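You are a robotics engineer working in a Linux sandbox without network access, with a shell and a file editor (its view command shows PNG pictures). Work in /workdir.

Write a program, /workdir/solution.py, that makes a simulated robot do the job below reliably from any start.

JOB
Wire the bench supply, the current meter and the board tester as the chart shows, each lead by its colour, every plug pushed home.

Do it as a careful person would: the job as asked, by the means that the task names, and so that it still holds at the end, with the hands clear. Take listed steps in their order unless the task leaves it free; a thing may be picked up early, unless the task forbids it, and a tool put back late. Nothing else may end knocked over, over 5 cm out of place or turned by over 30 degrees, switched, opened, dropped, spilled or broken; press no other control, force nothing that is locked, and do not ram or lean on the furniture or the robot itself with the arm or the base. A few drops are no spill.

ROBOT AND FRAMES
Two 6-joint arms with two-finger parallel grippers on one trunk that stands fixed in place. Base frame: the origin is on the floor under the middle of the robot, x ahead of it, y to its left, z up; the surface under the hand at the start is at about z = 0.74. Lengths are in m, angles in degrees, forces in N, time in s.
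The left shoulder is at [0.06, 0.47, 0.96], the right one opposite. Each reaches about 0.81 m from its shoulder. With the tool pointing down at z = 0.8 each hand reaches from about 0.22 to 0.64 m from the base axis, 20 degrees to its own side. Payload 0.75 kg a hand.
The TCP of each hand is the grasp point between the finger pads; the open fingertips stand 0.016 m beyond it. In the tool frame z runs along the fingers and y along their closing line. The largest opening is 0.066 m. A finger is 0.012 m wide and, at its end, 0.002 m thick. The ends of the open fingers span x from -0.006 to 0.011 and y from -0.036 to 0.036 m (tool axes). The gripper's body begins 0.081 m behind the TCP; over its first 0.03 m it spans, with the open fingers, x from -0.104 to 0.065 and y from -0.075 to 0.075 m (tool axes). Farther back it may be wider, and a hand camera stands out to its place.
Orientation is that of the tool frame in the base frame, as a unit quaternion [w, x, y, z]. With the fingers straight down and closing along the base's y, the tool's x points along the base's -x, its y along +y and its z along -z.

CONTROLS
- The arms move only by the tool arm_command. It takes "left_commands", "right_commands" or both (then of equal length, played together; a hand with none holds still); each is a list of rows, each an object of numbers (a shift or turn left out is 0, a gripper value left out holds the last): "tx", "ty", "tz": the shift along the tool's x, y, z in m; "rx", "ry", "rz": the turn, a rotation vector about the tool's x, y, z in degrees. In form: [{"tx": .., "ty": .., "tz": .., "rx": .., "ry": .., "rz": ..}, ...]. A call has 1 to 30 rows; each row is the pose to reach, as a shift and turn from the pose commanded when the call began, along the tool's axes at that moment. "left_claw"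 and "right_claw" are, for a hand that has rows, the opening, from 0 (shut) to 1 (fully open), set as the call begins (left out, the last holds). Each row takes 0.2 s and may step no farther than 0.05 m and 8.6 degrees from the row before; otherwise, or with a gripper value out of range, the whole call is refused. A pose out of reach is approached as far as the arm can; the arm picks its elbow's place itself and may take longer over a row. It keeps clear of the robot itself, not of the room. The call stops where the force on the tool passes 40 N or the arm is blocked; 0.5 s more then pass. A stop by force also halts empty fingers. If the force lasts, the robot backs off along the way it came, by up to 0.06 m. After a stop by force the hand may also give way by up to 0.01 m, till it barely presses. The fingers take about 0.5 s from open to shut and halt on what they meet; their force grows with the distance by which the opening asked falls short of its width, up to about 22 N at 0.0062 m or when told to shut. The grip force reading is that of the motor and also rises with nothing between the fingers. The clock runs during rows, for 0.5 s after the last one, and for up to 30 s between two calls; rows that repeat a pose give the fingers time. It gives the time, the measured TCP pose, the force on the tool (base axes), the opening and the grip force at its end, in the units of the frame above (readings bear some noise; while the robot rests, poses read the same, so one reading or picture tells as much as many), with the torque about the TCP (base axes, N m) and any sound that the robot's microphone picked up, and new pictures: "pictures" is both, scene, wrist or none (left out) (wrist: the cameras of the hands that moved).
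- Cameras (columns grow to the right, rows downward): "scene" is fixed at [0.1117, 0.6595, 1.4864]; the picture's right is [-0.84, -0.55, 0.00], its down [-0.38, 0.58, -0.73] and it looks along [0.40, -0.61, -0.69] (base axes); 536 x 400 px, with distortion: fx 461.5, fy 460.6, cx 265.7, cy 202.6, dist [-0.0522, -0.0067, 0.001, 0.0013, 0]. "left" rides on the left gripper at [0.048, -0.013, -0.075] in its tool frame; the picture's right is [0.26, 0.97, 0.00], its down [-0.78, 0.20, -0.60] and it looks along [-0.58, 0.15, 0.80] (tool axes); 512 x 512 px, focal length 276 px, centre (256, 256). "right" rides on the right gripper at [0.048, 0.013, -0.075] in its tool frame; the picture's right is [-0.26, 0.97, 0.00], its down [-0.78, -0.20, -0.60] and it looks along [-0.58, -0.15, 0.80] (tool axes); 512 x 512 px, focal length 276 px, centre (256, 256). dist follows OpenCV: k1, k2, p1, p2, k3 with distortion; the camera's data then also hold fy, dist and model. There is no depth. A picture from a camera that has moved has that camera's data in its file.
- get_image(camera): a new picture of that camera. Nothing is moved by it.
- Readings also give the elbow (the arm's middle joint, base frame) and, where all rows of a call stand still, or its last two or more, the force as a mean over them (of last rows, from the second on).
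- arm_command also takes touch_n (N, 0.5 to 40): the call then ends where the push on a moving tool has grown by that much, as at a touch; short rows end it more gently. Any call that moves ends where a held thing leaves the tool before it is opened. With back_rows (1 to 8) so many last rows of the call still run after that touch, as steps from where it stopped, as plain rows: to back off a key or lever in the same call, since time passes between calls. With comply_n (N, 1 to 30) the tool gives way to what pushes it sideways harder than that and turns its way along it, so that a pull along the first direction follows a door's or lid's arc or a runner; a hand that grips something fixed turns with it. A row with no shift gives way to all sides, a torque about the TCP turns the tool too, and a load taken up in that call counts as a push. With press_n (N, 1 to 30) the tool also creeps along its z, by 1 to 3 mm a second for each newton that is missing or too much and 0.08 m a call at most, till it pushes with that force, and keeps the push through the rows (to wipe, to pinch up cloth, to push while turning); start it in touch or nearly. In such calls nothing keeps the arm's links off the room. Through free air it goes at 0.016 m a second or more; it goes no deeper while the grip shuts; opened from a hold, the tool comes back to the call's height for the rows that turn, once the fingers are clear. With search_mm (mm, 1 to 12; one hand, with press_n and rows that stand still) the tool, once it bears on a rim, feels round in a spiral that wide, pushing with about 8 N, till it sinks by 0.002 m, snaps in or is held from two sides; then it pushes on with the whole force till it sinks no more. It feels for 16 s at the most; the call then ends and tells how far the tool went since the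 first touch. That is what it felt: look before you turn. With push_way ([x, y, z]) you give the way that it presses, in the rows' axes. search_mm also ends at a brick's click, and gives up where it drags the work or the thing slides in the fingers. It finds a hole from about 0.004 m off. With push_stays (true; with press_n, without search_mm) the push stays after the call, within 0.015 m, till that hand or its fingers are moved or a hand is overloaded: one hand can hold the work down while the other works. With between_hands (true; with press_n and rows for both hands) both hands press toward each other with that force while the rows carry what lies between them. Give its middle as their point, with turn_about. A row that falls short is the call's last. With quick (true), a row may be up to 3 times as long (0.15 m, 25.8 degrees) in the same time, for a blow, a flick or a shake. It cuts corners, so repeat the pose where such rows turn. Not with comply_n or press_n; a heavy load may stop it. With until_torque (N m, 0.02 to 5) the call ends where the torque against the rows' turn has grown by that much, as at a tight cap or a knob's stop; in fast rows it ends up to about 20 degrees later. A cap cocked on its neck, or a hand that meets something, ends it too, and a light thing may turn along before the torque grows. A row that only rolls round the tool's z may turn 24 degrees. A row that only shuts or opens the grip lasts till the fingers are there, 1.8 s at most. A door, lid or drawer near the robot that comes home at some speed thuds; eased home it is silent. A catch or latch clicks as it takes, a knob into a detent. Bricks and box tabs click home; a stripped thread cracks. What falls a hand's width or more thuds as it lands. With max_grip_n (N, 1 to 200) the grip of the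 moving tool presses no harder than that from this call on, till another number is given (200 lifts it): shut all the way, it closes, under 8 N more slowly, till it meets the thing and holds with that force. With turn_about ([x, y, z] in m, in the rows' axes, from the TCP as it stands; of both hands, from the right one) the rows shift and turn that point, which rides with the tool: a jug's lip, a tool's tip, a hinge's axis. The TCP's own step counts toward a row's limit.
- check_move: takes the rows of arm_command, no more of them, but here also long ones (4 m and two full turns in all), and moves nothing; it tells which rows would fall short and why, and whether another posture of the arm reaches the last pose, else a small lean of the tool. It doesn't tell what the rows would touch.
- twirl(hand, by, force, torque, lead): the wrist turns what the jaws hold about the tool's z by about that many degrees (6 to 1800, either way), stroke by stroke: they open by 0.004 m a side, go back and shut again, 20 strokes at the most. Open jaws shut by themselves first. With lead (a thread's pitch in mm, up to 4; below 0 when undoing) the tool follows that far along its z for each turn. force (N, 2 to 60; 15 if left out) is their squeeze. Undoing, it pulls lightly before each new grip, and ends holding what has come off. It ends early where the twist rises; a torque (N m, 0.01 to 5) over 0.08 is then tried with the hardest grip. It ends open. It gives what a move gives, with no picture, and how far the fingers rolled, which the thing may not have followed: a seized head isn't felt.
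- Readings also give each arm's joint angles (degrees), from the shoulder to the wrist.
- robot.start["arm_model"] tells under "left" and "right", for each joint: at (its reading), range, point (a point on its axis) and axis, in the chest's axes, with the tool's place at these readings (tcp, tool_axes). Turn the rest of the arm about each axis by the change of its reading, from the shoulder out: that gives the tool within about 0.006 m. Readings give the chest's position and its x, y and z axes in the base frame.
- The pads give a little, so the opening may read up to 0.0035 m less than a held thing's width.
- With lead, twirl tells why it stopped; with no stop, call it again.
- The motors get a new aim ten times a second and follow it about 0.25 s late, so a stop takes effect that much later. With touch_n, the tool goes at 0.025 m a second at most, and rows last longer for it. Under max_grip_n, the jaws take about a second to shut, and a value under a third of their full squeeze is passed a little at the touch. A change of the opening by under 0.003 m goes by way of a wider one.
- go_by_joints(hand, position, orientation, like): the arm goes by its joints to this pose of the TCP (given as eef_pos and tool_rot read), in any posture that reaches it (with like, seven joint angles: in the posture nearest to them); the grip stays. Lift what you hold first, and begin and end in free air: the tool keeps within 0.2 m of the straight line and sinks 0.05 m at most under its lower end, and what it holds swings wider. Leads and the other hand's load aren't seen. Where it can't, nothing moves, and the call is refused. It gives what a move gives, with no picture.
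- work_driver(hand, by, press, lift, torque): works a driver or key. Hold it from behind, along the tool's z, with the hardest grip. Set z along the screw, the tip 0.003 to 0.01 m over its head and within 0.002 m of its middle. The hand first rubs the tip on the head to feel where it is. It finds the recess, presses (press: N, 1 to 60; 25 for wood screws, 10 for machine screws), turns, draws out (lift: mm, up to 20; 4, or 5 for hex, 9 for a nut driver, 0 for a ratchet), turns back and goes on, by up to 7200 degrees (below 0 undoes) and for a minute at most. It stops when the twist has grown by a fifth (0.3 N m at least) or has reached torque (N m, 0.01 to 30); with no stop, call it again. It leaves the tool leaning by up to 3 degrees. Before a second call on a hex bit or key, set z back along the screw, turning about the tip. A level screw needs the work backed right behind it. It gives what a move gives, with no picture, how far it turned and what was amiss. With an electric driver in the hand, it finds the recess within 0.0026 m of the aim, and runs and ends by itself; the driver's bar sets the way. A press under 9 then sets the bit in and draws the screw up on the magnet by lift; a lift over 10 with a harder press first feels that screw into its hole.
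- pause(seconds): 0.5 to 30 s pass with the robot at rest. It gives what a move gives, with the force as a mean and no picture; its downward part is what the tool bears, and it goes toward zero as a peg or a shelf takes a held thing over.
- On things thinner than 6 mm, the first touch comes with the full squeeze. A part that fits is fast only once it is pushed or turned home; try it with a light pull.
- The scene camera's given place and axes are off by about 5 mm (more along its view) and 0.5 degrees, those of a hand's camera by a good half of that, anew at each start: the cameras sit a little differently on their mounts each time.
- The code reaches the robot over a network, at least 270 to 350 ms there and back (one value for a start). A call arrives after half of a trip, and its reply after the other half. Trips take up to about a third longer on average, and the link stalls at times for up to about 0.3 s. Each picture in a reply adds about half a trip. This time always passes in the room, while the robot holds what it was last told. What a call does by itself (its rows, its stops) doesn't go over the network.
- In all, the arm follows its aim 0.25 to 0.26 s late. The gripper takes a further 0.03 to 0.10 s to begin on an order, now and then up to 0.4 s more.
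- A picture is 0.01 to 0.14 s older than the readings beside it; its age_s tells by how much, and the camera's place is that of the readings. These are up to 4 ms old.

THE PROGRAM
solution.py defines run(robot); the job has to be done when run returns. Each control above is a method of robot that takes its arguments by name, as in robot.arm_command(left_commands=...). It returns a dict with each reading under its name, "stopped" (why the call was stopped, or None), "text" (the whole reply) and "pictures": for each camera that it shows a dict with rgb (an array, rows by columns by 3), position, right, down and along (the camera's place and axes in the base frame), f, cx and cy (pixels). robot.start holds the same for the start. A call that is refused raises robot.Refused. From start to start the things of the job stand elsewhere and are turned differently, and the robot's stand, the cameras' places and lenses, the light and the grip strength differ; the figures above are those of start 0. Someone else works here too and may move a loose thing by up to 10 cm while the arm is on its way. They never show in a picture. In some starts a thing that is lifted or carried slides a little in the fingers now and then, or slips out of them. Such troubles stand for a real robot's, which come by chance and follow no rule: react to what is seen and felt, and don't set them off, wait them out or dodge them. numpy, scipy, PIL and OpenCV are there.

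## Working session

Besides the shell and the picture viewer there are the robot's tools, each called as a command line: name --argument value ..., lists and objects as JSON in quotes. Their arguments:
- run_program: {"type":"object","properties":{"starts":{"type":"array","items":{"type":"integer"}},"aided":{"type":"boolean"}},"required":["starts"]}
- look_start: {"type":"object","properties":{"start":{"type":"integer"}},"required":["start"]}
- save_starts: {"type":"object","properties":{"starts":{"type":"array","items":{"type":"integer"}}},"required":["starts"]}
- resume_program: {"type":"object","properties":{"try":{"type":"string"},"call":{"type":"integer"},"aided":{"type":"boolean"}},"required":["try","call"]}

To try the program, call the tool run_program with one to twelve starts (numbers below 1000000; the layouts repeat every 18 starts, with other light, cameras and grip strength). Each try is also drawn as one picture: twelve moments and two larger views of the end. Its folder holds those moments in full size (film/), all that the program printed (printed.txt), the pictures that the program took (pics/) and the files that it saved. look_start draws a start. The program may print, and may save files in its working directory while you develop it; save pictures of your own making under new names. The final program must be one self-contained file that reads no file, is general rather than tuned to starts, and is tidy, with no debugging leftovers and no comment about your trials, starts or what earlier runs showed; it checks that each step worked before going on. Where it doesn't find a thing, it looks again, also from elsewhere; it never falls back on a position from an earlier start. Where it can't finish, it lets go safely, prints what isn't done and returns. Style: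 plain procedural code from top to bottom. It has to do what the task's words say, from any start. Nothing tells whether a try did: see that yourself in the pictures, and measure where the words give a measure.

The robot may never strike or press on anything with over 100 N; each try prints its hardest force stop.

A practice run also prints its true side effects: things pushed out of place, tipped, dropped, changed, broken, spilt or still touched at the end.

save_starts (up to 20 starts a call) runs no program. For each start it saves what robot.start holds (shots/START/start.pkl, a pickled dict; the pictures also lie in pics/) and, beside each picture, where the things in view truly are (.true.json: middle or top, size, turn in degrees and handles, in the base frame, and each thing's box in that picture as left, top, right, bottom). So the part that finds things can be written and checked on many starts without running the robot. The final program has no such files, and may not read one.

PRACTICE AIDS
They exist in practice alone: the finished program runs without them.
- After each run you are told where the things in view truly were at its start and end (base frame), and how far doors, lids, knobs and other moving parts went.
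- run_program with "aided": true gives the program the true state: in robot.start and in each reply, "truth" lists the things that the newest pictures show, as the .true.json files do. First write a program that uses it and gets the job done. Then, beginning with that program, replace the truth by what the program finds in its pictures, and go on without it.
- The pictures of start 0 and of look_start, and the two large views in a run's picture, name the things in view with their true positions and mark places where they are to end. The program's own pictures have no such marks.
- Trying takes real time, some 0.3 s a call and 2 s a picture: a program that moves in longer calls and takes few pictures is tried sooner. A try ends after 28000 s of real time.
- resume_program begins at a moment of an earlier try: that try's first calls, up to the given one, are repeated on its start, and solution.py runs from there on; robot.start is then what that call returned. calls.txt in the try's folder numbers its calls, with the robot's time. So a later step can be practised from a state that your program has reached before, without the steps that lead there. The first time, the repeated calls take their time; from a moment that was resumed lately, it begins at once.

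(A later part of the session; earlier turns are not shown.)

View /workdir/v/a.png

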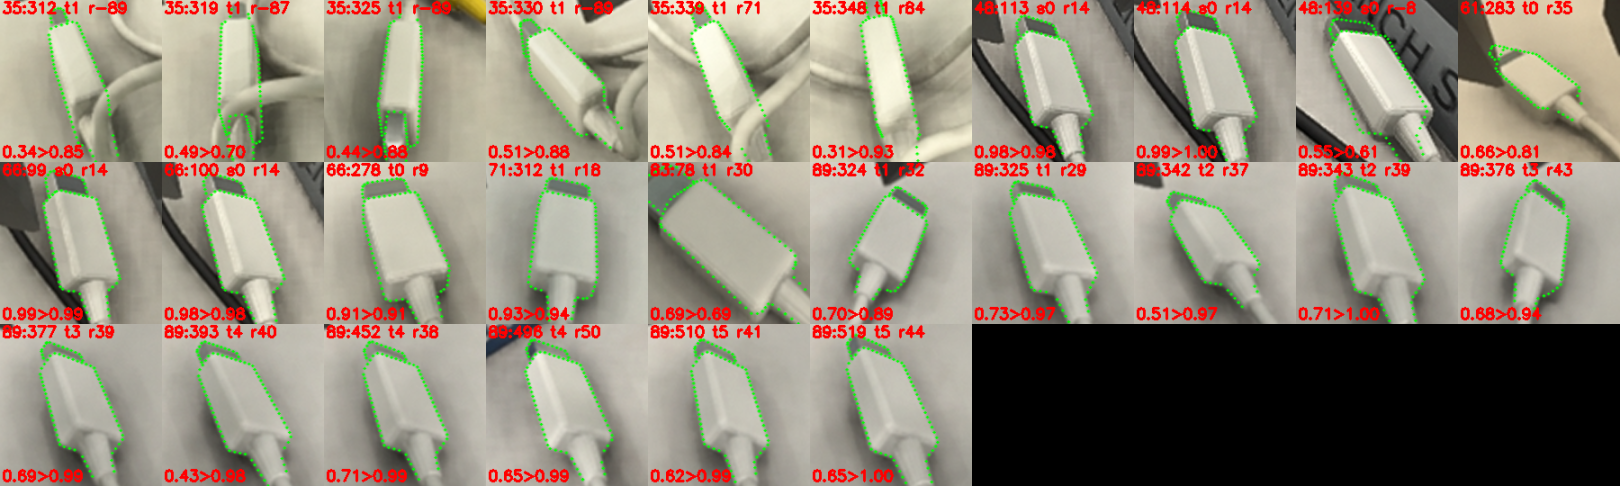

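```bash
cd /workdir; wc -l parts/*.py; cat parts/10_head.py parts/20_kin.py parts/30_edges.py
```

```text
   81 parts/10_head.py
   87 parts/20_kin.py
  106 parts/30_edges.py
  197 parts/40_calib.py
  148 parts/50_motion.py
  222 parts/60_plugs.py
  167 parts/62_plan.py
   86 parts/70_search.py
  457 parts/80_work.py
 1551 total
"""Wires the current meter, the bench supply and the board tester with their five leads.

The hand cameras first find the three instrument fronts, which also serve to calibrate both arms.
Each plug is then looked for, gripped, measured in the fingers, pushed into its socket and checked.
Lengths are in metres and angles in degrees unless a name or a comment says otherwise.
"""
from types import SimpleNamespace

import cv2
import numpy as np
from scipy.optimize import least_squares
from scipy.spatial.transform import Rotation

MM = 0.001
HANDS = ("left", "right")
SIDE = {"left": 1, "right": -1}
UP = np.array([0.0, 0.0, 1.0])
GREY = np.ones(3) / np.sqrt(3)

# The instruments: case colour, width of the dark panel, and each socket's lead colour and place
# (to the left of the panel's middle). The chart joins the two sockets of each colour.
BOXES = {
    "meter": ((190, 155, 50), 134 * MM, {"blue": 45 * MM, "red": 0.0, "yellow": -45 * MM}),
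    "supply": ((130, 136, 139), 184 * MM, {"blue": 68 * MM, "red": 24 * MM, "black": -20 * MM, "white": -66 * MM}),
    "tester": ((62, 90, 126), 134 * MM, {"yellow": 45 * MM, "black": 0.0, "white": -45 * MM}),
}
NEAR_BOXES = {"left": ("meter", "supply"), "right": ("tester", "supply")}
PAINT = {"blue": (60, 110, 200), "red": (205, 60, 55), "yellow": (230, 200, 50), "black": (50, 50, 52),
         "white": (205, 205, 200)}
SOCKET_HEIGHT = 44 * MM
PANEL_TOP, PANEL_BOTTOM = 23.9 * MM, -17.8 * MM
RING_RADIUS = 10.6 * MM
PLATE_HALF = (10.4 * MM, 6.45 * MM)

# A plug's metal, body and boot as cross-sections in mm: place along the plug, half width, half height and
# corner cut. x points to the tip and is zero at the shoulder, which meets the panel when the plug is home.
BOOT = [(-28, 3.5, 3.5, 2), (-38, 2.25, 2.25, 1.3)]
ROUND_BODY = [(0, 5.1, 5.1, 3), (-0.8, 5.9, 5.9, 3.45), (-24.8, 5.9, 5.9, 3.45), (-27.8, 4.5, 4.5, 2.6)]
FLAT_BODY = [(0, 6.8, 3.2, 1.1), (-1.1, 7.9, 4.3, 1.1), (-26.6, 7.9, 4.3, 1.1), (-27.7, 6.8, 3.2, 1.1)]
BANANA = [[(16, 0.8, 0.8, 0.5), (14, 2, 2, 1.2), (0, 2, 2, 1.2)], ROUND_BODY, BOOT]
BARREL = [[(10, 1.2, 1.2, 0.7), (7.8, 2.7, 2.7, 1.6), (0, 2.7, 2.7, 1.6)], ROUND_BODY, BOOT]
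USB = [[(9, 5.3, 1.1, 0.4), (7.1, 6.5, 2, 0.5), (0, 6.5, 2, 0.5)], FLAT_BODY, BOOT]
PLUGS = {"black": BANANA, "red": BANANA, "white": USB, "blue": BARREL, "yellow": BANANA}
MIDDLE = np.array([-14 * MM, 0, 0])
PINCH = np.array([-11 * MM, 0, 0])
# The colour step from the surroundings into a plug; zero stands for any step.
TINT = {"red": (1.3, -0.65, -0.65), "yellow": (0.7, 0.4, -1.1), "blue": (-1.0, -0.2, 1.2),
        "black": (-0.35, -0.35, -0.35), "white": (0, 0, 0)}

# How far from the panels the loop of a plugged lead may come to lie.
APRON = 0.16

OPEN_GAP, NUDGE_GAP = 66 * MM, 14 * MM
# How hard the joints pull toward their aim, in N m a radian, and how far the aim may lead the tool.
STIFFNESS = np.array([66.0, 265.0, 227.0, 57.0, 100.0, 100.0])
LONGEST_LEAD = 0.058

# One finger as convex parts in the tool frame; y is measured outward from its pad.
FINGER = [np.array(part) * MM for part in (
    [(7.8, 0, 16.2), (-1.6, 0, 16.2), (-25.5, 6.6, -49.8), (8.2, 1.9, 16.2), (18.5, 24, -34.8), (-1.6, 2, 16.2),
     (-14, 26, -45), (16, 7, -35)],
    [(x, y, z) for x, z in ((17, -35), (22, -40), (25, -46), (24.5, -53), (19, -60), (-25, -50), (-23, -58))
     for y in (6.8, 40)],
    [(x, y, z) for x in (-18, 19) for y in (7.5, 40) for z in (-59, -76)])]
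# The rest of the hand, and the robot's own deck, as ranges of x, y and z in mm.
HAND_BLOCKS = [((-25, 25), (-75, 75), (-99, -71)), ((25, 66), (-26, 26), (-111, -66)),
               ((-104, 25), (-50, 50), (-160, -88))]
DECK = ((-100, 175), (-700, 700), (700, 837))

# Looks at the fronts that calibrate an arm: the instrument (None for the one on the arm's side), how far the tool
# is aside of its middle, back from it and above it, and the tool's heading and pitch.
CLOSE_LOOKS = [("supply", 0.04, 0.12, 0.06, 30, 15), ("supply", 0.05, 0.07, 0.025, 0, 30),
               ("supply", 0, 0.08, 0.03, -45, 30), (None, 0, 0.1, 0.08, -75, 10), (None, 0, 0.06, 0.02, 0, 30),
               (None, 0, 0.07, 0.06, 0, 0), (None, 0, 0.09, 0.05, 55, 20)]

# The part of the table that is searched: its corner and its size in cells of 1 mm.
AREA_CORNER, AREA_CELLS = np.array([0.17, -0.6]), (450, 1200)
# Places over the table to look from (x, y, height, heading); each round is tried only while a plug is missing.
SURVEY_SPOTS = [[(0.25, 0.26, 0.19, 0), (0.25, 0.05, 0.19, 0), (0.25, -0.05, 0.19, 0), (0.25, -0.26, 0.19, 0)],
                [(0.39, y, 0.15, 0) for y in (0.36, 0.2, 0.06, -0.06, -0.2, -0.34)],
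                [(0.27, y, 0.16, -90 * np.sign(y)) for y in (0.42, 0.26, 0.1, -0.1, -0.26, -0.42)]]


# ---------------------------------------------------------------- poses and arm geometry

def turn(vector):
    """The rotation matrix of a rotation vector in degrees."""
    return cv2.Rodrigues(np.radians(np.asarray(vector, float)))[0]


def turn_between(a, b):
    """The rotation vector, along the axes of a, that turns a into b."""
    return Rotation.from_matrix(a.T @ b).as_rotvec(degrees=True)


def about_z(angle):
    c, s = np.cos(np.radians(angle)), np.sin(np.radians(angle))
    return np.array([[c, -s, 0], [s, c, 0], [0, 0, 1]])


def about_y(angle):
    c, s = np.cos(np.radians(angle)), np.sin(np.radians(angle))
    return np.array([[c, 0, s], [0, 1, 0], [-s, 0, c]])


def compose(a, b):
    """Poses are pairs of position and axes; this gives pose b, known in the frame of a, in the outer frame."""
    return a[0] + a[1] @ b[0], a[1] @ b[1]


def invert(a):
    return -a[1].T @ a[0], a[1].T


def place(pose, points):
    return points @ pose[1].T + pose[0]


def shifted(pose, shift):
    """The pose moved along its own axes."""
    return pose[0] + pose[1] @ shift, pose[1]


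def heading(axes):
    return np.degrees(np.arctan2(axes[1, 0], axes[0, 0]))


def tool_axes(yaw, pitch, roll=0):
    """Fingers down, leaning forward by pitch, rolled about the forward line, which points along yaw."""
    return about_z(yaw) @ turn([roll, 0, 0]) @ about_y(-pitch) @ np.diag([-1.0, 1.0, -1.0])


def arm_chain(hand, joints):
    """A point on each joint's axis, the axes, and the tool pose."""
    sign = -SIDE[hand]
    waist = about_z(sign * joints[0])
    upper = waist @ about_y(joints[1])
    fore = upper @ about_y(joints[2])
    rolled = fore @ about_z(sign * joints[3])
    tool = rolled @ about_y(joints[4]) @ about_z(sign * joints[5])
    shoulder = np.array([0.06, 0.47 * SIDE[hand], 0.96])
    elbow = shoulder + upper @ [0.06, 0, 0.3]
    wrist = elbow + 0.3 * fore[:, 2]
    tcp = wrist + 0.2 * tool[:, 2]
    axes = [sign * UP, waist[:, 1], waist[:, 1], sign * fore[:, 2], rolled[:, 1], sign * tool[:, 2]]
    return np.array([shoulder, shoulder, elbow, wrist, wrist, tcp]), np.array(axes), (tcp, tool)


def forward(hand, joints):
    return arm_chain(hand, joints)[2]


def inverse(hand, pose):
    """The joint angles for a tool pose; beyond reach, those of the stretched arm."""
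    sign = -SIDE[hand]
    wrist = pose[0] - 0.2 * pose[1][:, 2] - [0.06, 0.47 * SIDE[hand], 0.96]
    upper, offset = np.hypot(0.06, 0.3), np.arctan2(0.06, 0.3)
    bend = np.arccos(np.clip((wrist @ wrist - upper ** 2 - 0.09) / (0.6 * upper), -1, 1))
    lean = np.arctan2(np.hypot(*wrist[:2]), wrist[2]) - np.arctan2(0.3 * np.sin(bend), upper + 0.3 * np.cos(bend))
    waist = np.arctan2(wrist[1], wrist[0])
    m = (about_z(np.degrees(waist)) @ about_y(np.degrees(lean + bend))).T @ pose[1]
    return np.degrees([sign * waist, lean - offset, bend + offset, sign * np.arctan2(m[1, 2], m[0, 2]),
                       np.arccos(np.clip(m[2, 2], -1, 1)), sign * np.arctan2(m[2, 1], -m[2, 0])])


def read_pose(reply, hand):
    w, x, y, z = reply[hand + "_tool_rot"]
    return np.array(reply[hand + "_eef_pos"], float), Rotation.from_quat([x, y, z, w]).as_matrix()


# ---------------------------------------------------------------- pictures and edges

def project(view, points):
    """Pixels of points that are given in the camera's frame."""
    return points[..., :2] / np.maximum(points[..., 2:], 0.002) * view.focal + view.centre


def sample(image, pixels):
    grid = np.asarray(pixels, np.float32).reshape(len(pixels), -1, 2)
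    values = cv2.remap(image, grid, None, cv2.INTER_LINEAR, borderValue=0)
    return values.reshape(pixels.shape[:-1] + image.shape[2:])


def fill_hull(mask, pixels, value):
    hull = cv2.convexHull(np.round(np.clip(pixels, -4000, 4000) * 8).astype(np.int32))
    cv2.fillConvexPoly(mask, hull, value, shift=3)


def finger_parts(gap, parts=FINGER):
    return [(part + [0, gap / 2, 0]) * [1, side, 1] for side in (-1, 1) for part in parts]


def clear_of_fingers(view, mount):
    """For each pixel, how many pixels it lies from the fingers and the picture's border."""
    mask = np.zeros(view.image.shape[:2], np.uint8)
    mask[1:-1, 1:-1] = 1
    for part in finger_parts(view.gap):
        fill_hull(mask, project(view, place(invert(mount), part)), 0)
    return cv2.distanceTransform(mask, cv2.DIST_L2, 3)


def segment(a, b, spacing, contrast):
    """Outline points from a to b: rows of point, direction and the colour step from left to right."""
    a, b = np.asarray(a, float), np.asarray(b, float)
    length = np.linalg.norm(b - a)
    count = max(1, int(round(length / spacing)))
    points = a + np.outer((np.arange(count) + 0.5) / count, b - a)
    return np.c_[points, np.tile(np.r_[(b - a) / length, contrast], (count, 1))]


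def find_edges(view, local, outline, reach):
    """Looks across each outline point for its edge; local is the outline's pose in the camera's frame."""
    if not len(outline):
        return SimpleNamespace(points=np.zeros((0, 3)), pixels=np.zeros((0, 2)), across=np.zeros((0, 2)), weight=[])
    points = place(local, outline[:, :3])
    pixels = project(view, points)
    along = project(view, points + 1e-4 * outline[:, 3:6] @ local[1].T) - pixels
    along /= np.maximum(np.linalg.norm(along, axis=1, keepdims=True), 1e-9)
    across = along[:, ::-1] * [-1, 1]
    steps = np.arange(-reach - 1, reach + 1.1, 0.5)
    line = pixels[:, None] + steps[:, None] * across[:, None]
    profile = sum(sample(view.image, line + k * along[:, None]) for k in (-1, 0, 1)) / 3
    slope = profile[:, 2:] - profile[:, :-2]
    strength = np.where(outline[:, 6:].any(axis=1)[:, None], np.einsum("nsc,nc->ns", slope, outline[:, 6:]),
                        np.linalg.norm(slope, axis=2))
    before, peak, after = strength[:, :-2], strength[:, 1:-1], strength[:, 2:]
    rating = np.where((peak >= before) & (peak > after), peak, 0) / (1 + (steps[2:-2] / reach) ** 2 * 2)
    best = np.arange(len(outline)), rating.argmax(axis=1)
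    before, peak, after = before[best], peak[best], after[best]
    offset = steps[2:-2][best[1]] + 0.25 * (before - after) / np.minimum(before - 2 * peak + after, -1e-6)
    found = pixels + np.clip(offset, -reach, reach)[:, None] * across
    visible = (points[:, 2] > 0.02) & (np.minimum(sample(view.clear, pixels), sample(view.clear, found)) > 2.5)
    weight = np.where(rating[best] > 0, np.clip((peak - 3) / 12, 0, 1), 0)
    return SimpleNamespace(points=outline[visible, :3], pixels=found[visible], across=across[visible],
                           weight=weight[visible])


def edge_errors(view, local, edges):
    return np.sum((project(view, place(local, edges.points)) - edges.pixels) * edges.across, axis=1)


def fit_pose(views, cameras, pose, outline_of, spread, reaches, prior=None):
    """Moves a pose till its outline lies on the edges of the pictures.

    spread tells how far it may stray from the prior pose: three shifts in mm and three turns, along
    the prior's axes. Gives the pose, its covariance, the number of outline points in view, and the
    share of them that lie on an edge.
    """
    prior = prior or pose
    spread = np.asarray(spread, float)
    to_cameras = [invert(camera) for camera in cameras]

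    def moved(x):
        return compose(prior, (x[:3] * MM, turn(x[3:])))

    def errors(x):
        trial = moved(x)
        return np.concatenate([edge_errors(v, compose(c, trial), e) for v, c, e in zip(views, to_cameras, edges)])

    x = np.r_[prior[1].T @ (pose[0] - prior[0]) / MM, turn_between(prior[1], pose[1])]
    for reach in reaches:
        local = [compose(c, moved(x)) for c in to_cameras]
        edges = [find_edges(v, p, outline_of(v, p), reach) for v, p in zip(views, local)]
        weight = np.concatenate([e.weight for e in edges])
        if len(weight) < 8:
            return SimpleNamespace(pose=moved(x), covariance=np.diag(spread ** 2), count=0, share=0.0)
        slopes = (np.array([errors(x + 0.01 * step) for step in np.eye(6)]) - errors(x)).T / 0.01
        for scale in (reach, reach / 2, reach / 3):
            error = errors(x)
            trust = weight / (1 + (error / max(scale, 0.7)) ** 2) ** 2
            covariance = np.linalg.inv(slopes.T @ (slopes * trust[:, None]) + np.diag(spread ** -2))
            x = x - covariance @ (slopes.T @ (trust * error) + x / spread ** 2)
    share = float(np.mean(weight * (np.abs(errors(x)) < 1)))
    return SimpleNamespace(pose=moved(x), covariance=covariance, count=len(weight), share=share)
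```

```bash
cd /workdir; cat parts/40_calib.py parts/50_motion.py
```

```text
# ---------------------------------------------------------------- calibration on the instrument fronts

def true_pose(arm, joints):
    """Where the tool really is at these joint readings."""
    position, axes = forward(arm.hand, joints + arm.offsets)
    return position + arm.shift, axes


def joints_for(arm, pose):
    """The joint readings at which the tool really has this pose."""
    return inverse(arm.hand, (pose[0] - arm.shift, pose[1])) - arm.offsets


def camera_of(job, view):
    arm = job.arms[view.hand]
    return compose(true_pose(arm, view.joints), arm.mount)


def view_of(job, reply, hand):
    """A hand camera's picture, brightened where it is dim, with what is needed to measure in it."""
    picture = reply["pictures"][hand]
    image = np.array(picture["rgb"], np.float32)
    image *= np.clip(195 / (np.percentile(image[::4, ::4], 85) + 1), 1, 1.5)
    view = SimpleNamespace(hand=hand, image=image, focal=picture["f"], gap=reply[hand + "_finger_gap"],
                           centre=np.array([picture["cx"], picture["cy"]]) - 0.5,
                           joints=inverse(hand, read_pose(reply, hand)))
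    view.clear = clear_of_fingers(view, job.arms[hand].mount)
    return view


def finger_outline(view, _):
    rows = []
    for side in (-1, 1):
        blade = (FINGER[0] + [0, view.gap / 2, 0]) * [1, side, 1]
        for a, b, begin, end, spacing in ((0, 1, 0.2, 0.8, 0.4), (1, 2, 0.04, 0.85, 1.5), (4, 3, 0.45, 0.95, 1.5)):
            span = blade[b] - blade[a]
            rows.append(segment(blade[a] + begin * span, blade[a] + end * span, spacing * MM, side * GREY))
    return np.vstack(rows)


def calibrate_mount(arm, views):
    """Finds the camera's place on the hand from the outline of the fingers."""
    whole = np.pad(np.full(np.subtract(views[0].clear.shape, 8), 9, np.float32), 4)
    bare = [SimpleNamespace(**{**vars(view), "clear": whole}) for view in views]
    fit = fit_pose(bare, [(np.zeros(3), np.eye(3))] * len(views), invert(arm.mount), finger_outline,
                   (4, 4, 4, 0.3, 0.3, 0.3), (24, 16, 10, 6, 3, 2), invert(arm.given_mount))
    if fit.share > 0.4:
        arm.mount = invert(fit.pose)
    for view in views:
        view.clear = clear_of_fingers(view, arm.mount)
    return fit.share > 0.4


def front_outline(name):
    """The borders of an instrument's panel and sockets; x points into the case, y left, z up."""
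    colour, width, sockets = BOXES[name]
    step = np.subtract(PAINT["black"], colour)
    step, half = step / np.linalg.norm(step), width / 2 - 3 * MM
    rows = [segment((0, half, PANEL_TOP), (0, -half, PANEL_TOP), 5 * MM, step),
            segment((0, -half, PANEL_BOTTOM), (0, half, PANEL_BOTTOM), 5 * MM, step)]
    for lead, y in sockets.items():
        if lead == "white":
            corners = np.array([(0, 1, 1), (0, -1, 1), (0, -1, -1), (0, 1, -1)]) * (0, *PLATE_HALF)
        else:
            angle = np.linspace(0, 2 * np.pi, 28, endpoint=False)
            corners = RING_RADIUS * 1.006 * np.c_[0 * angle, np.cos(angle), np.sin(angle)]
        corners = corners + (-0.3 * MM, y, 0)
        for a, b in zip(corners, np.roll(corners, -1, axis=0)):
            rows.append(segment(0.85 * a + 0.15 * b, 0.15 * a + 0.85 * b, 2 * MM, GREY))
    return np.vstack(rows)


def match_front(view, camera, name, pose, margin):
    """Slides a drawing of the front over the picture, within its plane; gives the two best matches and their poses."""
    colour, width, sockets = BOXES[name]
    cell = 1.5 * MM

    def grid(wide, high):
        columns, rows = int((width / 2 + wide) / cell), int(high / cell)
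        return np.meshgrid(np.arange(-columns, columns + 1) * cell, np.arange(-36 - rows, 19 + rows) * cell)

    def sums(a, b):
        return cv2.matchTemplate(a, b, cv2.TM_CCORR)

    y, z = grid(0, 0)
    drawing = np.where(((z > PANEL_BOTTOM) & (z < PANEL_TOP))[..., None], PAINT["black"], colour).astype(np.float32)
    drawing[z < -SOCKET_HEIGHT] = PAINT["white"]
    for lead, middle in sockets.items():
        plate = (abs(y - middle) < PLATE_HALF[0]) & (abs(z) < PLATE_HALF[1])
        drawing[plate if lead == "white" else np.hypot(y - middle, z) < RING_RADIUS] = PAINT[lead]
    y, z = grid(*margin)
    pixels = project(view, place(compose(invert(camera), pose), np.dstack([0 * y, y, z])))
    seen = np.repeat((sample(view.clear, pixels) > 1)[..., None], 3, axis=2).astype(np.float32)
    image, drawing = np.log(sample(view.image, pixels) / 90 + 0.1) * seen, np.log(drawing / 90 + 0.1)
    ones = np.ones_like(drawing)
    count, of_image, of_drawing = np.maximum(sums(seen, ones), 1), sums(image, ones), sums(seen, drawing)
    scatter = (sums(image ** 2, ones) - of_image ** 2 / count) * (sums(seen, drawing ** 2) - of_drawing ** 2 / count)
    match = (sums(image, drawing) - of_image * of_drawing / count) / np.sqrt(np.maximum(scatter, 1))
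    match *= np.clip((count / ones.size - 0.2) / 0.25, 0, 1) * (0.8 + 0.2 * count / ones.size)
    peaks = np.argwhere(match == cv2.dilate(match, np.ones((13, 13))))
    peaks = peaks[np.argsort(-match[tuple(peaks.T)])[:2]]
    places = (peaks - (np.array(match.shape) - 1) / 2) * cell
    return [(float(match[tuple(peak)]), shifted(pose, [0, left, rise])) for peak, (rise, left) in zip(peaks, places)]


def case_seen(view, camera, name, pose):
    """Whether the strip below a panel at this pose has this instrument's colour rather than another one's."""
    strip = np.linspace(-0.45, 0.45, 40)[:, None] * (0, BOXES[name][1], 0) + (PANEL_BOTTOM - 3 * MM) * UP
    pixels = project(view, place(compose(invert(camera), pose), strip))
    hues = np.array([np.divide(box[0], np.linalg.norm(box[0])) for box in BOXES.values()])
    votes = (sample(view.image, pixels)[sample(view.clear, pixels) > 1] @ hues.T).argmax(axis=1)
    return np.sum(votes == list(BOXES).index(name)) >= len(votes) / 2


def times_sighted(job, hand, name):
    return sum((sighting.hand, sighting.name) == (hand, name) for sighting in job.sightings)


def sight_box(job, view, name):
    """Notes where the picture shows this instrument's front; the less is known of it, the wider the search."""
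    camera, outline, familiar = camera_of(job, view), front_outline(name), times_sighted(job, view.hand, name) > 3
    if familiar:
        guesses, margin, spread = [job.boxes[name]], (0.015, 0.015), (15, 10, 10, 3, 3, 3)
    elif name in job.boxes:
        guesses = [compose(job.boxes[name], ((x, 0, 0), turn([roll, 0, yaw])))
                   for x in (-0.02, 0, 0.02) for roll in (-5, 0, 5) for yaw in (-6, 0, 6)]
        margin, spread = (0.06, 0.04), (20, 15, 15, 4, 4, 4)
    elif name in NEAR_BOXES[view.hand]:
        guesses = [(np.array([x, camera[0][1], job.table + SOCKET_HEIGHT]), turn([roll, 0, yaw]))
                   for x in np.arange(0.40, 0.65, 0.03) for roll in (-5, 0, 5) for yaw in (-12, 0, 12)]
        margin, spread = (0.4, 0.04), (30, 20, 20, 4, 4, 8)
    else:
        return
    peaks, tried = [peak for guess in guesses for peak in match_front(view, camera, name, guess, margin)], []
    for match, pose in sorted(peaks, key=lambda peak: -peak[0]):
        distance = np.linalg.norm(pose[0] - camera[0])
        ray = (pose[0] - camera[0]) / distance
        if match < 0.5 or len(tried) == 3:
            return
        if distance < 0.45 and pose[1][:, 0] @ ray > 0.4 and all(np.linalg.norm(ray - old) > 0.03 for old in tried):
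            tried.append(ray)
            fit = fit_pose([view], [camera], pose, lambda *_: outline, spread, (6, 4, 3, 2, 2))
            if (fit.share > (0.65 if familiar else 0.75) and fit.count > 0.4 * len(outline)
                    and case_seen(view, camera, name, fit.pose)):
                weight = np.linalg.cholesky(np.linalg.inv(0.3 * fit.covariance + np.diag([0.04] * 3 + [0.005] * 3))).T
                job.sightings.append(SimpleNamespace(hand=view.hand, joints=view.joints, name=name, weight=weight,
                                                     local=compose(invert(camera), fit.pose)))
                job.boxes.setdefault(name, (fit.pose[0], about_z(heading(fit.pose[1]))))
                return


def calibrate(job):
    """Fits the joint offsets of both arms and the places of the instruments to all sightings."""
    names = list(job.boxes)
    arms = [job.arms[hand] for hand in HANDS]

    def adopt(x):
        for arm, values in zip(arms, x[:18].reshape(2, 9)):
            arm.offsets, arm.shift = values[:6], values[6:] * MM
        job.table = x[18] * MM
        for name, (ahead, left, yaw) in zip(names, x[19:].reshape(-1, 3)):
            job.boxes[name] = np.array([ahead * MM, left * MM, job.table + SOCKET_HEIGHT]), about_z(yaw)

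    def errors(x):
        adopt(x)
        seen = [compose(invert(job.boxes[s.name]), compose(camera_of(job, s), s.local)) for s in job.sightings]
        slips = np.c_[[pose[0] / MM for pose in seen],
                      Rotation.from_matrix([pose[1] for pose in seen]).as_rotvec(degrees=True)]
        return np.r_[np.einsum("nij,nj->ni", [s.weight for s in job.sightings], slips).ravel(),
                     x[:18] / np.tile([1, 0.5, 0.5, 3, 2, 3, 3, 3, 3], 2), (x[18] - 740) / 2]

    if job.sightings:
        start = np.concatenate([np.r_[arm.offsets, arm.shift / MM] for arm in arms] + [[job.table / MM]]
                               + [np.r_[job.boxes[n][0][:2] / MM, heading(job.boxes[n][1])] for n in names])
        adopt(least_squares(errors, start, loss="soft_l1", f_scale=2, max_nfev=15).x)


def learn_from(job, view):
    for name in BOXES:
        sight_box(job, view, name)
    calibrate(job)


def new_job(robot):
    job = SimpleNamespace(robot=robot, reply=robot.start, arms={}, boxes={}, sightings=[], table=0.74,
                          filled=set(), snapped=set(), home=set(), lying={lead: [] for lead in PLUGS}, mistaken=[],
                          clutter=np.full(AREA_CELLS, 0.3, np.float32), busy=None, snaps=0)
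    for hand in HANDS:
        picture = robot.start["pictures"][hand]
        axes = Rotation.from_matrix(np.c_[picture["right"], picture["down"], picture["along"]]).as_matrix()
        pose = read_pose(robot.start, hand)
        mount = compose(invert(pose), (np.array(picture["position"], float), axes))
        job.arms[hand] = SimpleNamespace(hand=hand, aim=inverse(hand, pose), aim_known=False, mount=mount,
                                         given_mount=mount, offsets=np.zeros(6), shift=np.zeros(3), held=None)
    return job


# ---------------------------------------------------------------- moving

def joints_now(job, hand):
    return inverse(hand, read_pose(job.reply, hand))


def pose_now(job, hand):
    return true_pose(job.arms[hand], joints_now(job, hand))


def gap_now(job, hand):
    return job.reply[hand + "_finger_gap"]


def reachable(joints, leeway=0):
    """Inside the joint ranges, and away from the stretched elbow and the straight wrist."""
    return bool(np.all(joints >= np.subtract((-170, -95, 31, -150, 10, -168), leeway))
                and np.all(joints <= np.add((170, 63, 168, 150, 119, 168), leeway)))


def with_position(hand, joints, position):
    """The same wrist angles, with the first three joints changed so that the tool is at position."""
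    joints = joints.copy()
    for _ in range(4):
        points, axes, pose = arm_chain(hand, joints)
        step = np.linalg.lstsq(np.cross(axes[:3], pose[0] - points[:3]).T, position - pose[0], rcond=None)[0]
        joints[:3] += np.clip(np.degrees(step), -15, 15)
    return joints


def glide(hand, start, goal, stride=0.035):
    """Joint angles for the rows of a straight, eased move; the wrist joints turn evenly."""
    begin, end = forward(hand, start), forward(hand, goal)
    sweep = max(np.linalg.norm(turn_between(begin[1], end[1])), np.abs(goal - start).max())
    count = int(np.ceil(1.3 * max(np.linalg.norm(end[0] - begin[0]) / stride, sweep / 6, 0.1)))
    shares = np.arange(1, count + 1) / count
    shares -= 0.3 * np.sin(2 * np.pi * shares) / (2 * np.pi)
    return [with_position(hand, start + share * (goal - start), begin[0] + share * (end[0] - begin[0]))
            for share in shares]


def take_aim(job, hand):
    """Rows count from the last command, which is unknown at first and after a stop: this sets a known one."""
    arm, now = job.arms[hand], joints_now(job, hand)
    aim = now + np.mean(slack(hand, now), axis=0)
    position, axes = forward(hand, aim)
    x, y, z, w = Rotation.from_matrix(axes).as_quat()
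    try:
        job.reply = job.robot.go_by_joints(hand=hand, position=position.tolist(), orientation=[w, x, y, z],
                                           like=job.reply[hand + "_joint angles"])
        arm.aim, arm.aim_known = aim, not job.reply["stopped"]
    except job.robot.Refused:
        arm.aim = now


def send(job, hand, path, gap=None, picture=False):
    """Plays the rows that lead through these joint angles; tells whether they ran to their end."""
    arm = job.arms[hand]
    if not arm.aim_known:
        take_aim(job, hand)
    poses = [forward(hand, arm.aim)]
    for joints in path:
        pose, last = forward(hand, joints), poses[-1]
        shift, twist = pose[0] - last[0], turn_between(last[1], pose[1])
        count = int(max(np.linalg.norm(shift) / 0.045, np.linalg.norm(twist) / 8)) + 1
        poses += [(last[0] + shift * k / count, last[1] @ turn(twist * k / count)) for k in range(1, count + 1)]
    while len(poses) > 1:
        origin, rows = poses[0], []
        for position, axes in poses[1:31]:
            twist = turn_between(origin[1], axes)
            rows.append(dict(zip(("tx", "ty", "tz", "rx", "ry", "rz"),
                                 np.r_[origin[1].T @ (position - origin[0]), twist].tolist())))
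            if np.linalg.norm(twist) > 120:
                break
        poses = poses[len(rows):]
        order = {hand + "_commands": rows, "pictures": "wrist" if picture and len(poses) == 1 else "none"}
        if gap is not None:
            order[hand + "_claw"] = min(1.0, gap / OPEN_GAP)
        try:
            job.reply = job.robot.arm_command(**order)
        except job.robot.Refused as refusal:
            print("A move was refused:", refusal)
            job.reply = dict(job.reply, stopped="refused", heard=None)
        job.snaps += "snap" in str(job.reply.get("heard"))
        if job.reply["stopped"]:
            arm.aim, arm.aim_known = joints_now(job, hand), False
            return False
    arm.aim = path[-1]
    return True


def slack(hand, joints):
    """By how much each joint's aim must differ from its angle to turn it down, and to turn it up."""
    points = arm_chain(hand, joints)[0]
    reach = np.linalg.norm((points[3] - points[0])[:2])
    return (np.array([-0.08, 0.3 - 4.3 * reach, -0.65, -0.15, -0.1, -0.15]),
            np.array([0.06, 0.15 - 1.15 * reach, -0.08, 0.15, 0.1, 0.15]))


def aim_for(job, hand, goal):
    """The joint angles to command so that the joints, with their weight and friction, come to rest at goal."""
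    now = joints_now(job, hand)
    down, up = slack(hand, goal)
    lead = np.clip(job.arms[hand].aim - now, down - 0.5, up + 0.4)
    lead = np.where(np.abs(goal - now) > 2, (down + up) / 2, lead)
    lead = np.where(goal > now + 0.02, np.maximum(lead, up), lead)
    return goal + np.where(goal < now - 0.02, np.minimum(lead, down), lead)


def arrived(job, hand, pose):
    """An arm that falls short of a pose also leaves its command there."""
    arm = job.arms[hand]
    arm.aim_known &= bool(np.linalg.norm(pose_now(job, hand)[0] - pose[0]) < 0.015)
    return arm.aim_known


def go(job, hand, pose, gap=None, picture=False, stride=0.035):
    """A straight move to a true pose of the tool; tells whether it got there."""
    arm = job.arms[hand]
    path = glide(hand, arm.aim, aim_for(job, hand, joints_for(arm, pose)), stride)
    return send(job, hand, path + path[-1:] * 2, gap, picture) and arrived(job, hand, pose)


def set_gap(job, hand, gap):
    if not job.arms[hand].aim_known:
        take_aim(job, hand)
    return send(job, hand, [job.arms[hand].aim] * 4, gap)


def settle(job, hand, position, tolerance):
    """Nudges the first three joints till the tool is at position; tells whether nothing stopped them."""
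    arm = job.arms[hand]
    for _ in range(4):
        if np.linalg.norm(pose_now(job, hand)[0] - position) < tolerance:
            break
        goal = with_position(hand, joints_now(job, hand) + arm.offsets, position - arm.shift) - arm.offsets
        if not send(job, hand, [np.r_[aim_for(job, hand, goal)[:3], arm.aim[3:]]] * 2):
            return False
    return True


def look(job, hand):
    """The newest picture of this hand's camera; one is taken if the last reply holds none."""
    if hand not in job.reply.get("pictures", {}):
        send(job, hand, [job.arms[hand].aim], picture=True)
    return view_of(job, job.reply, hand)
```

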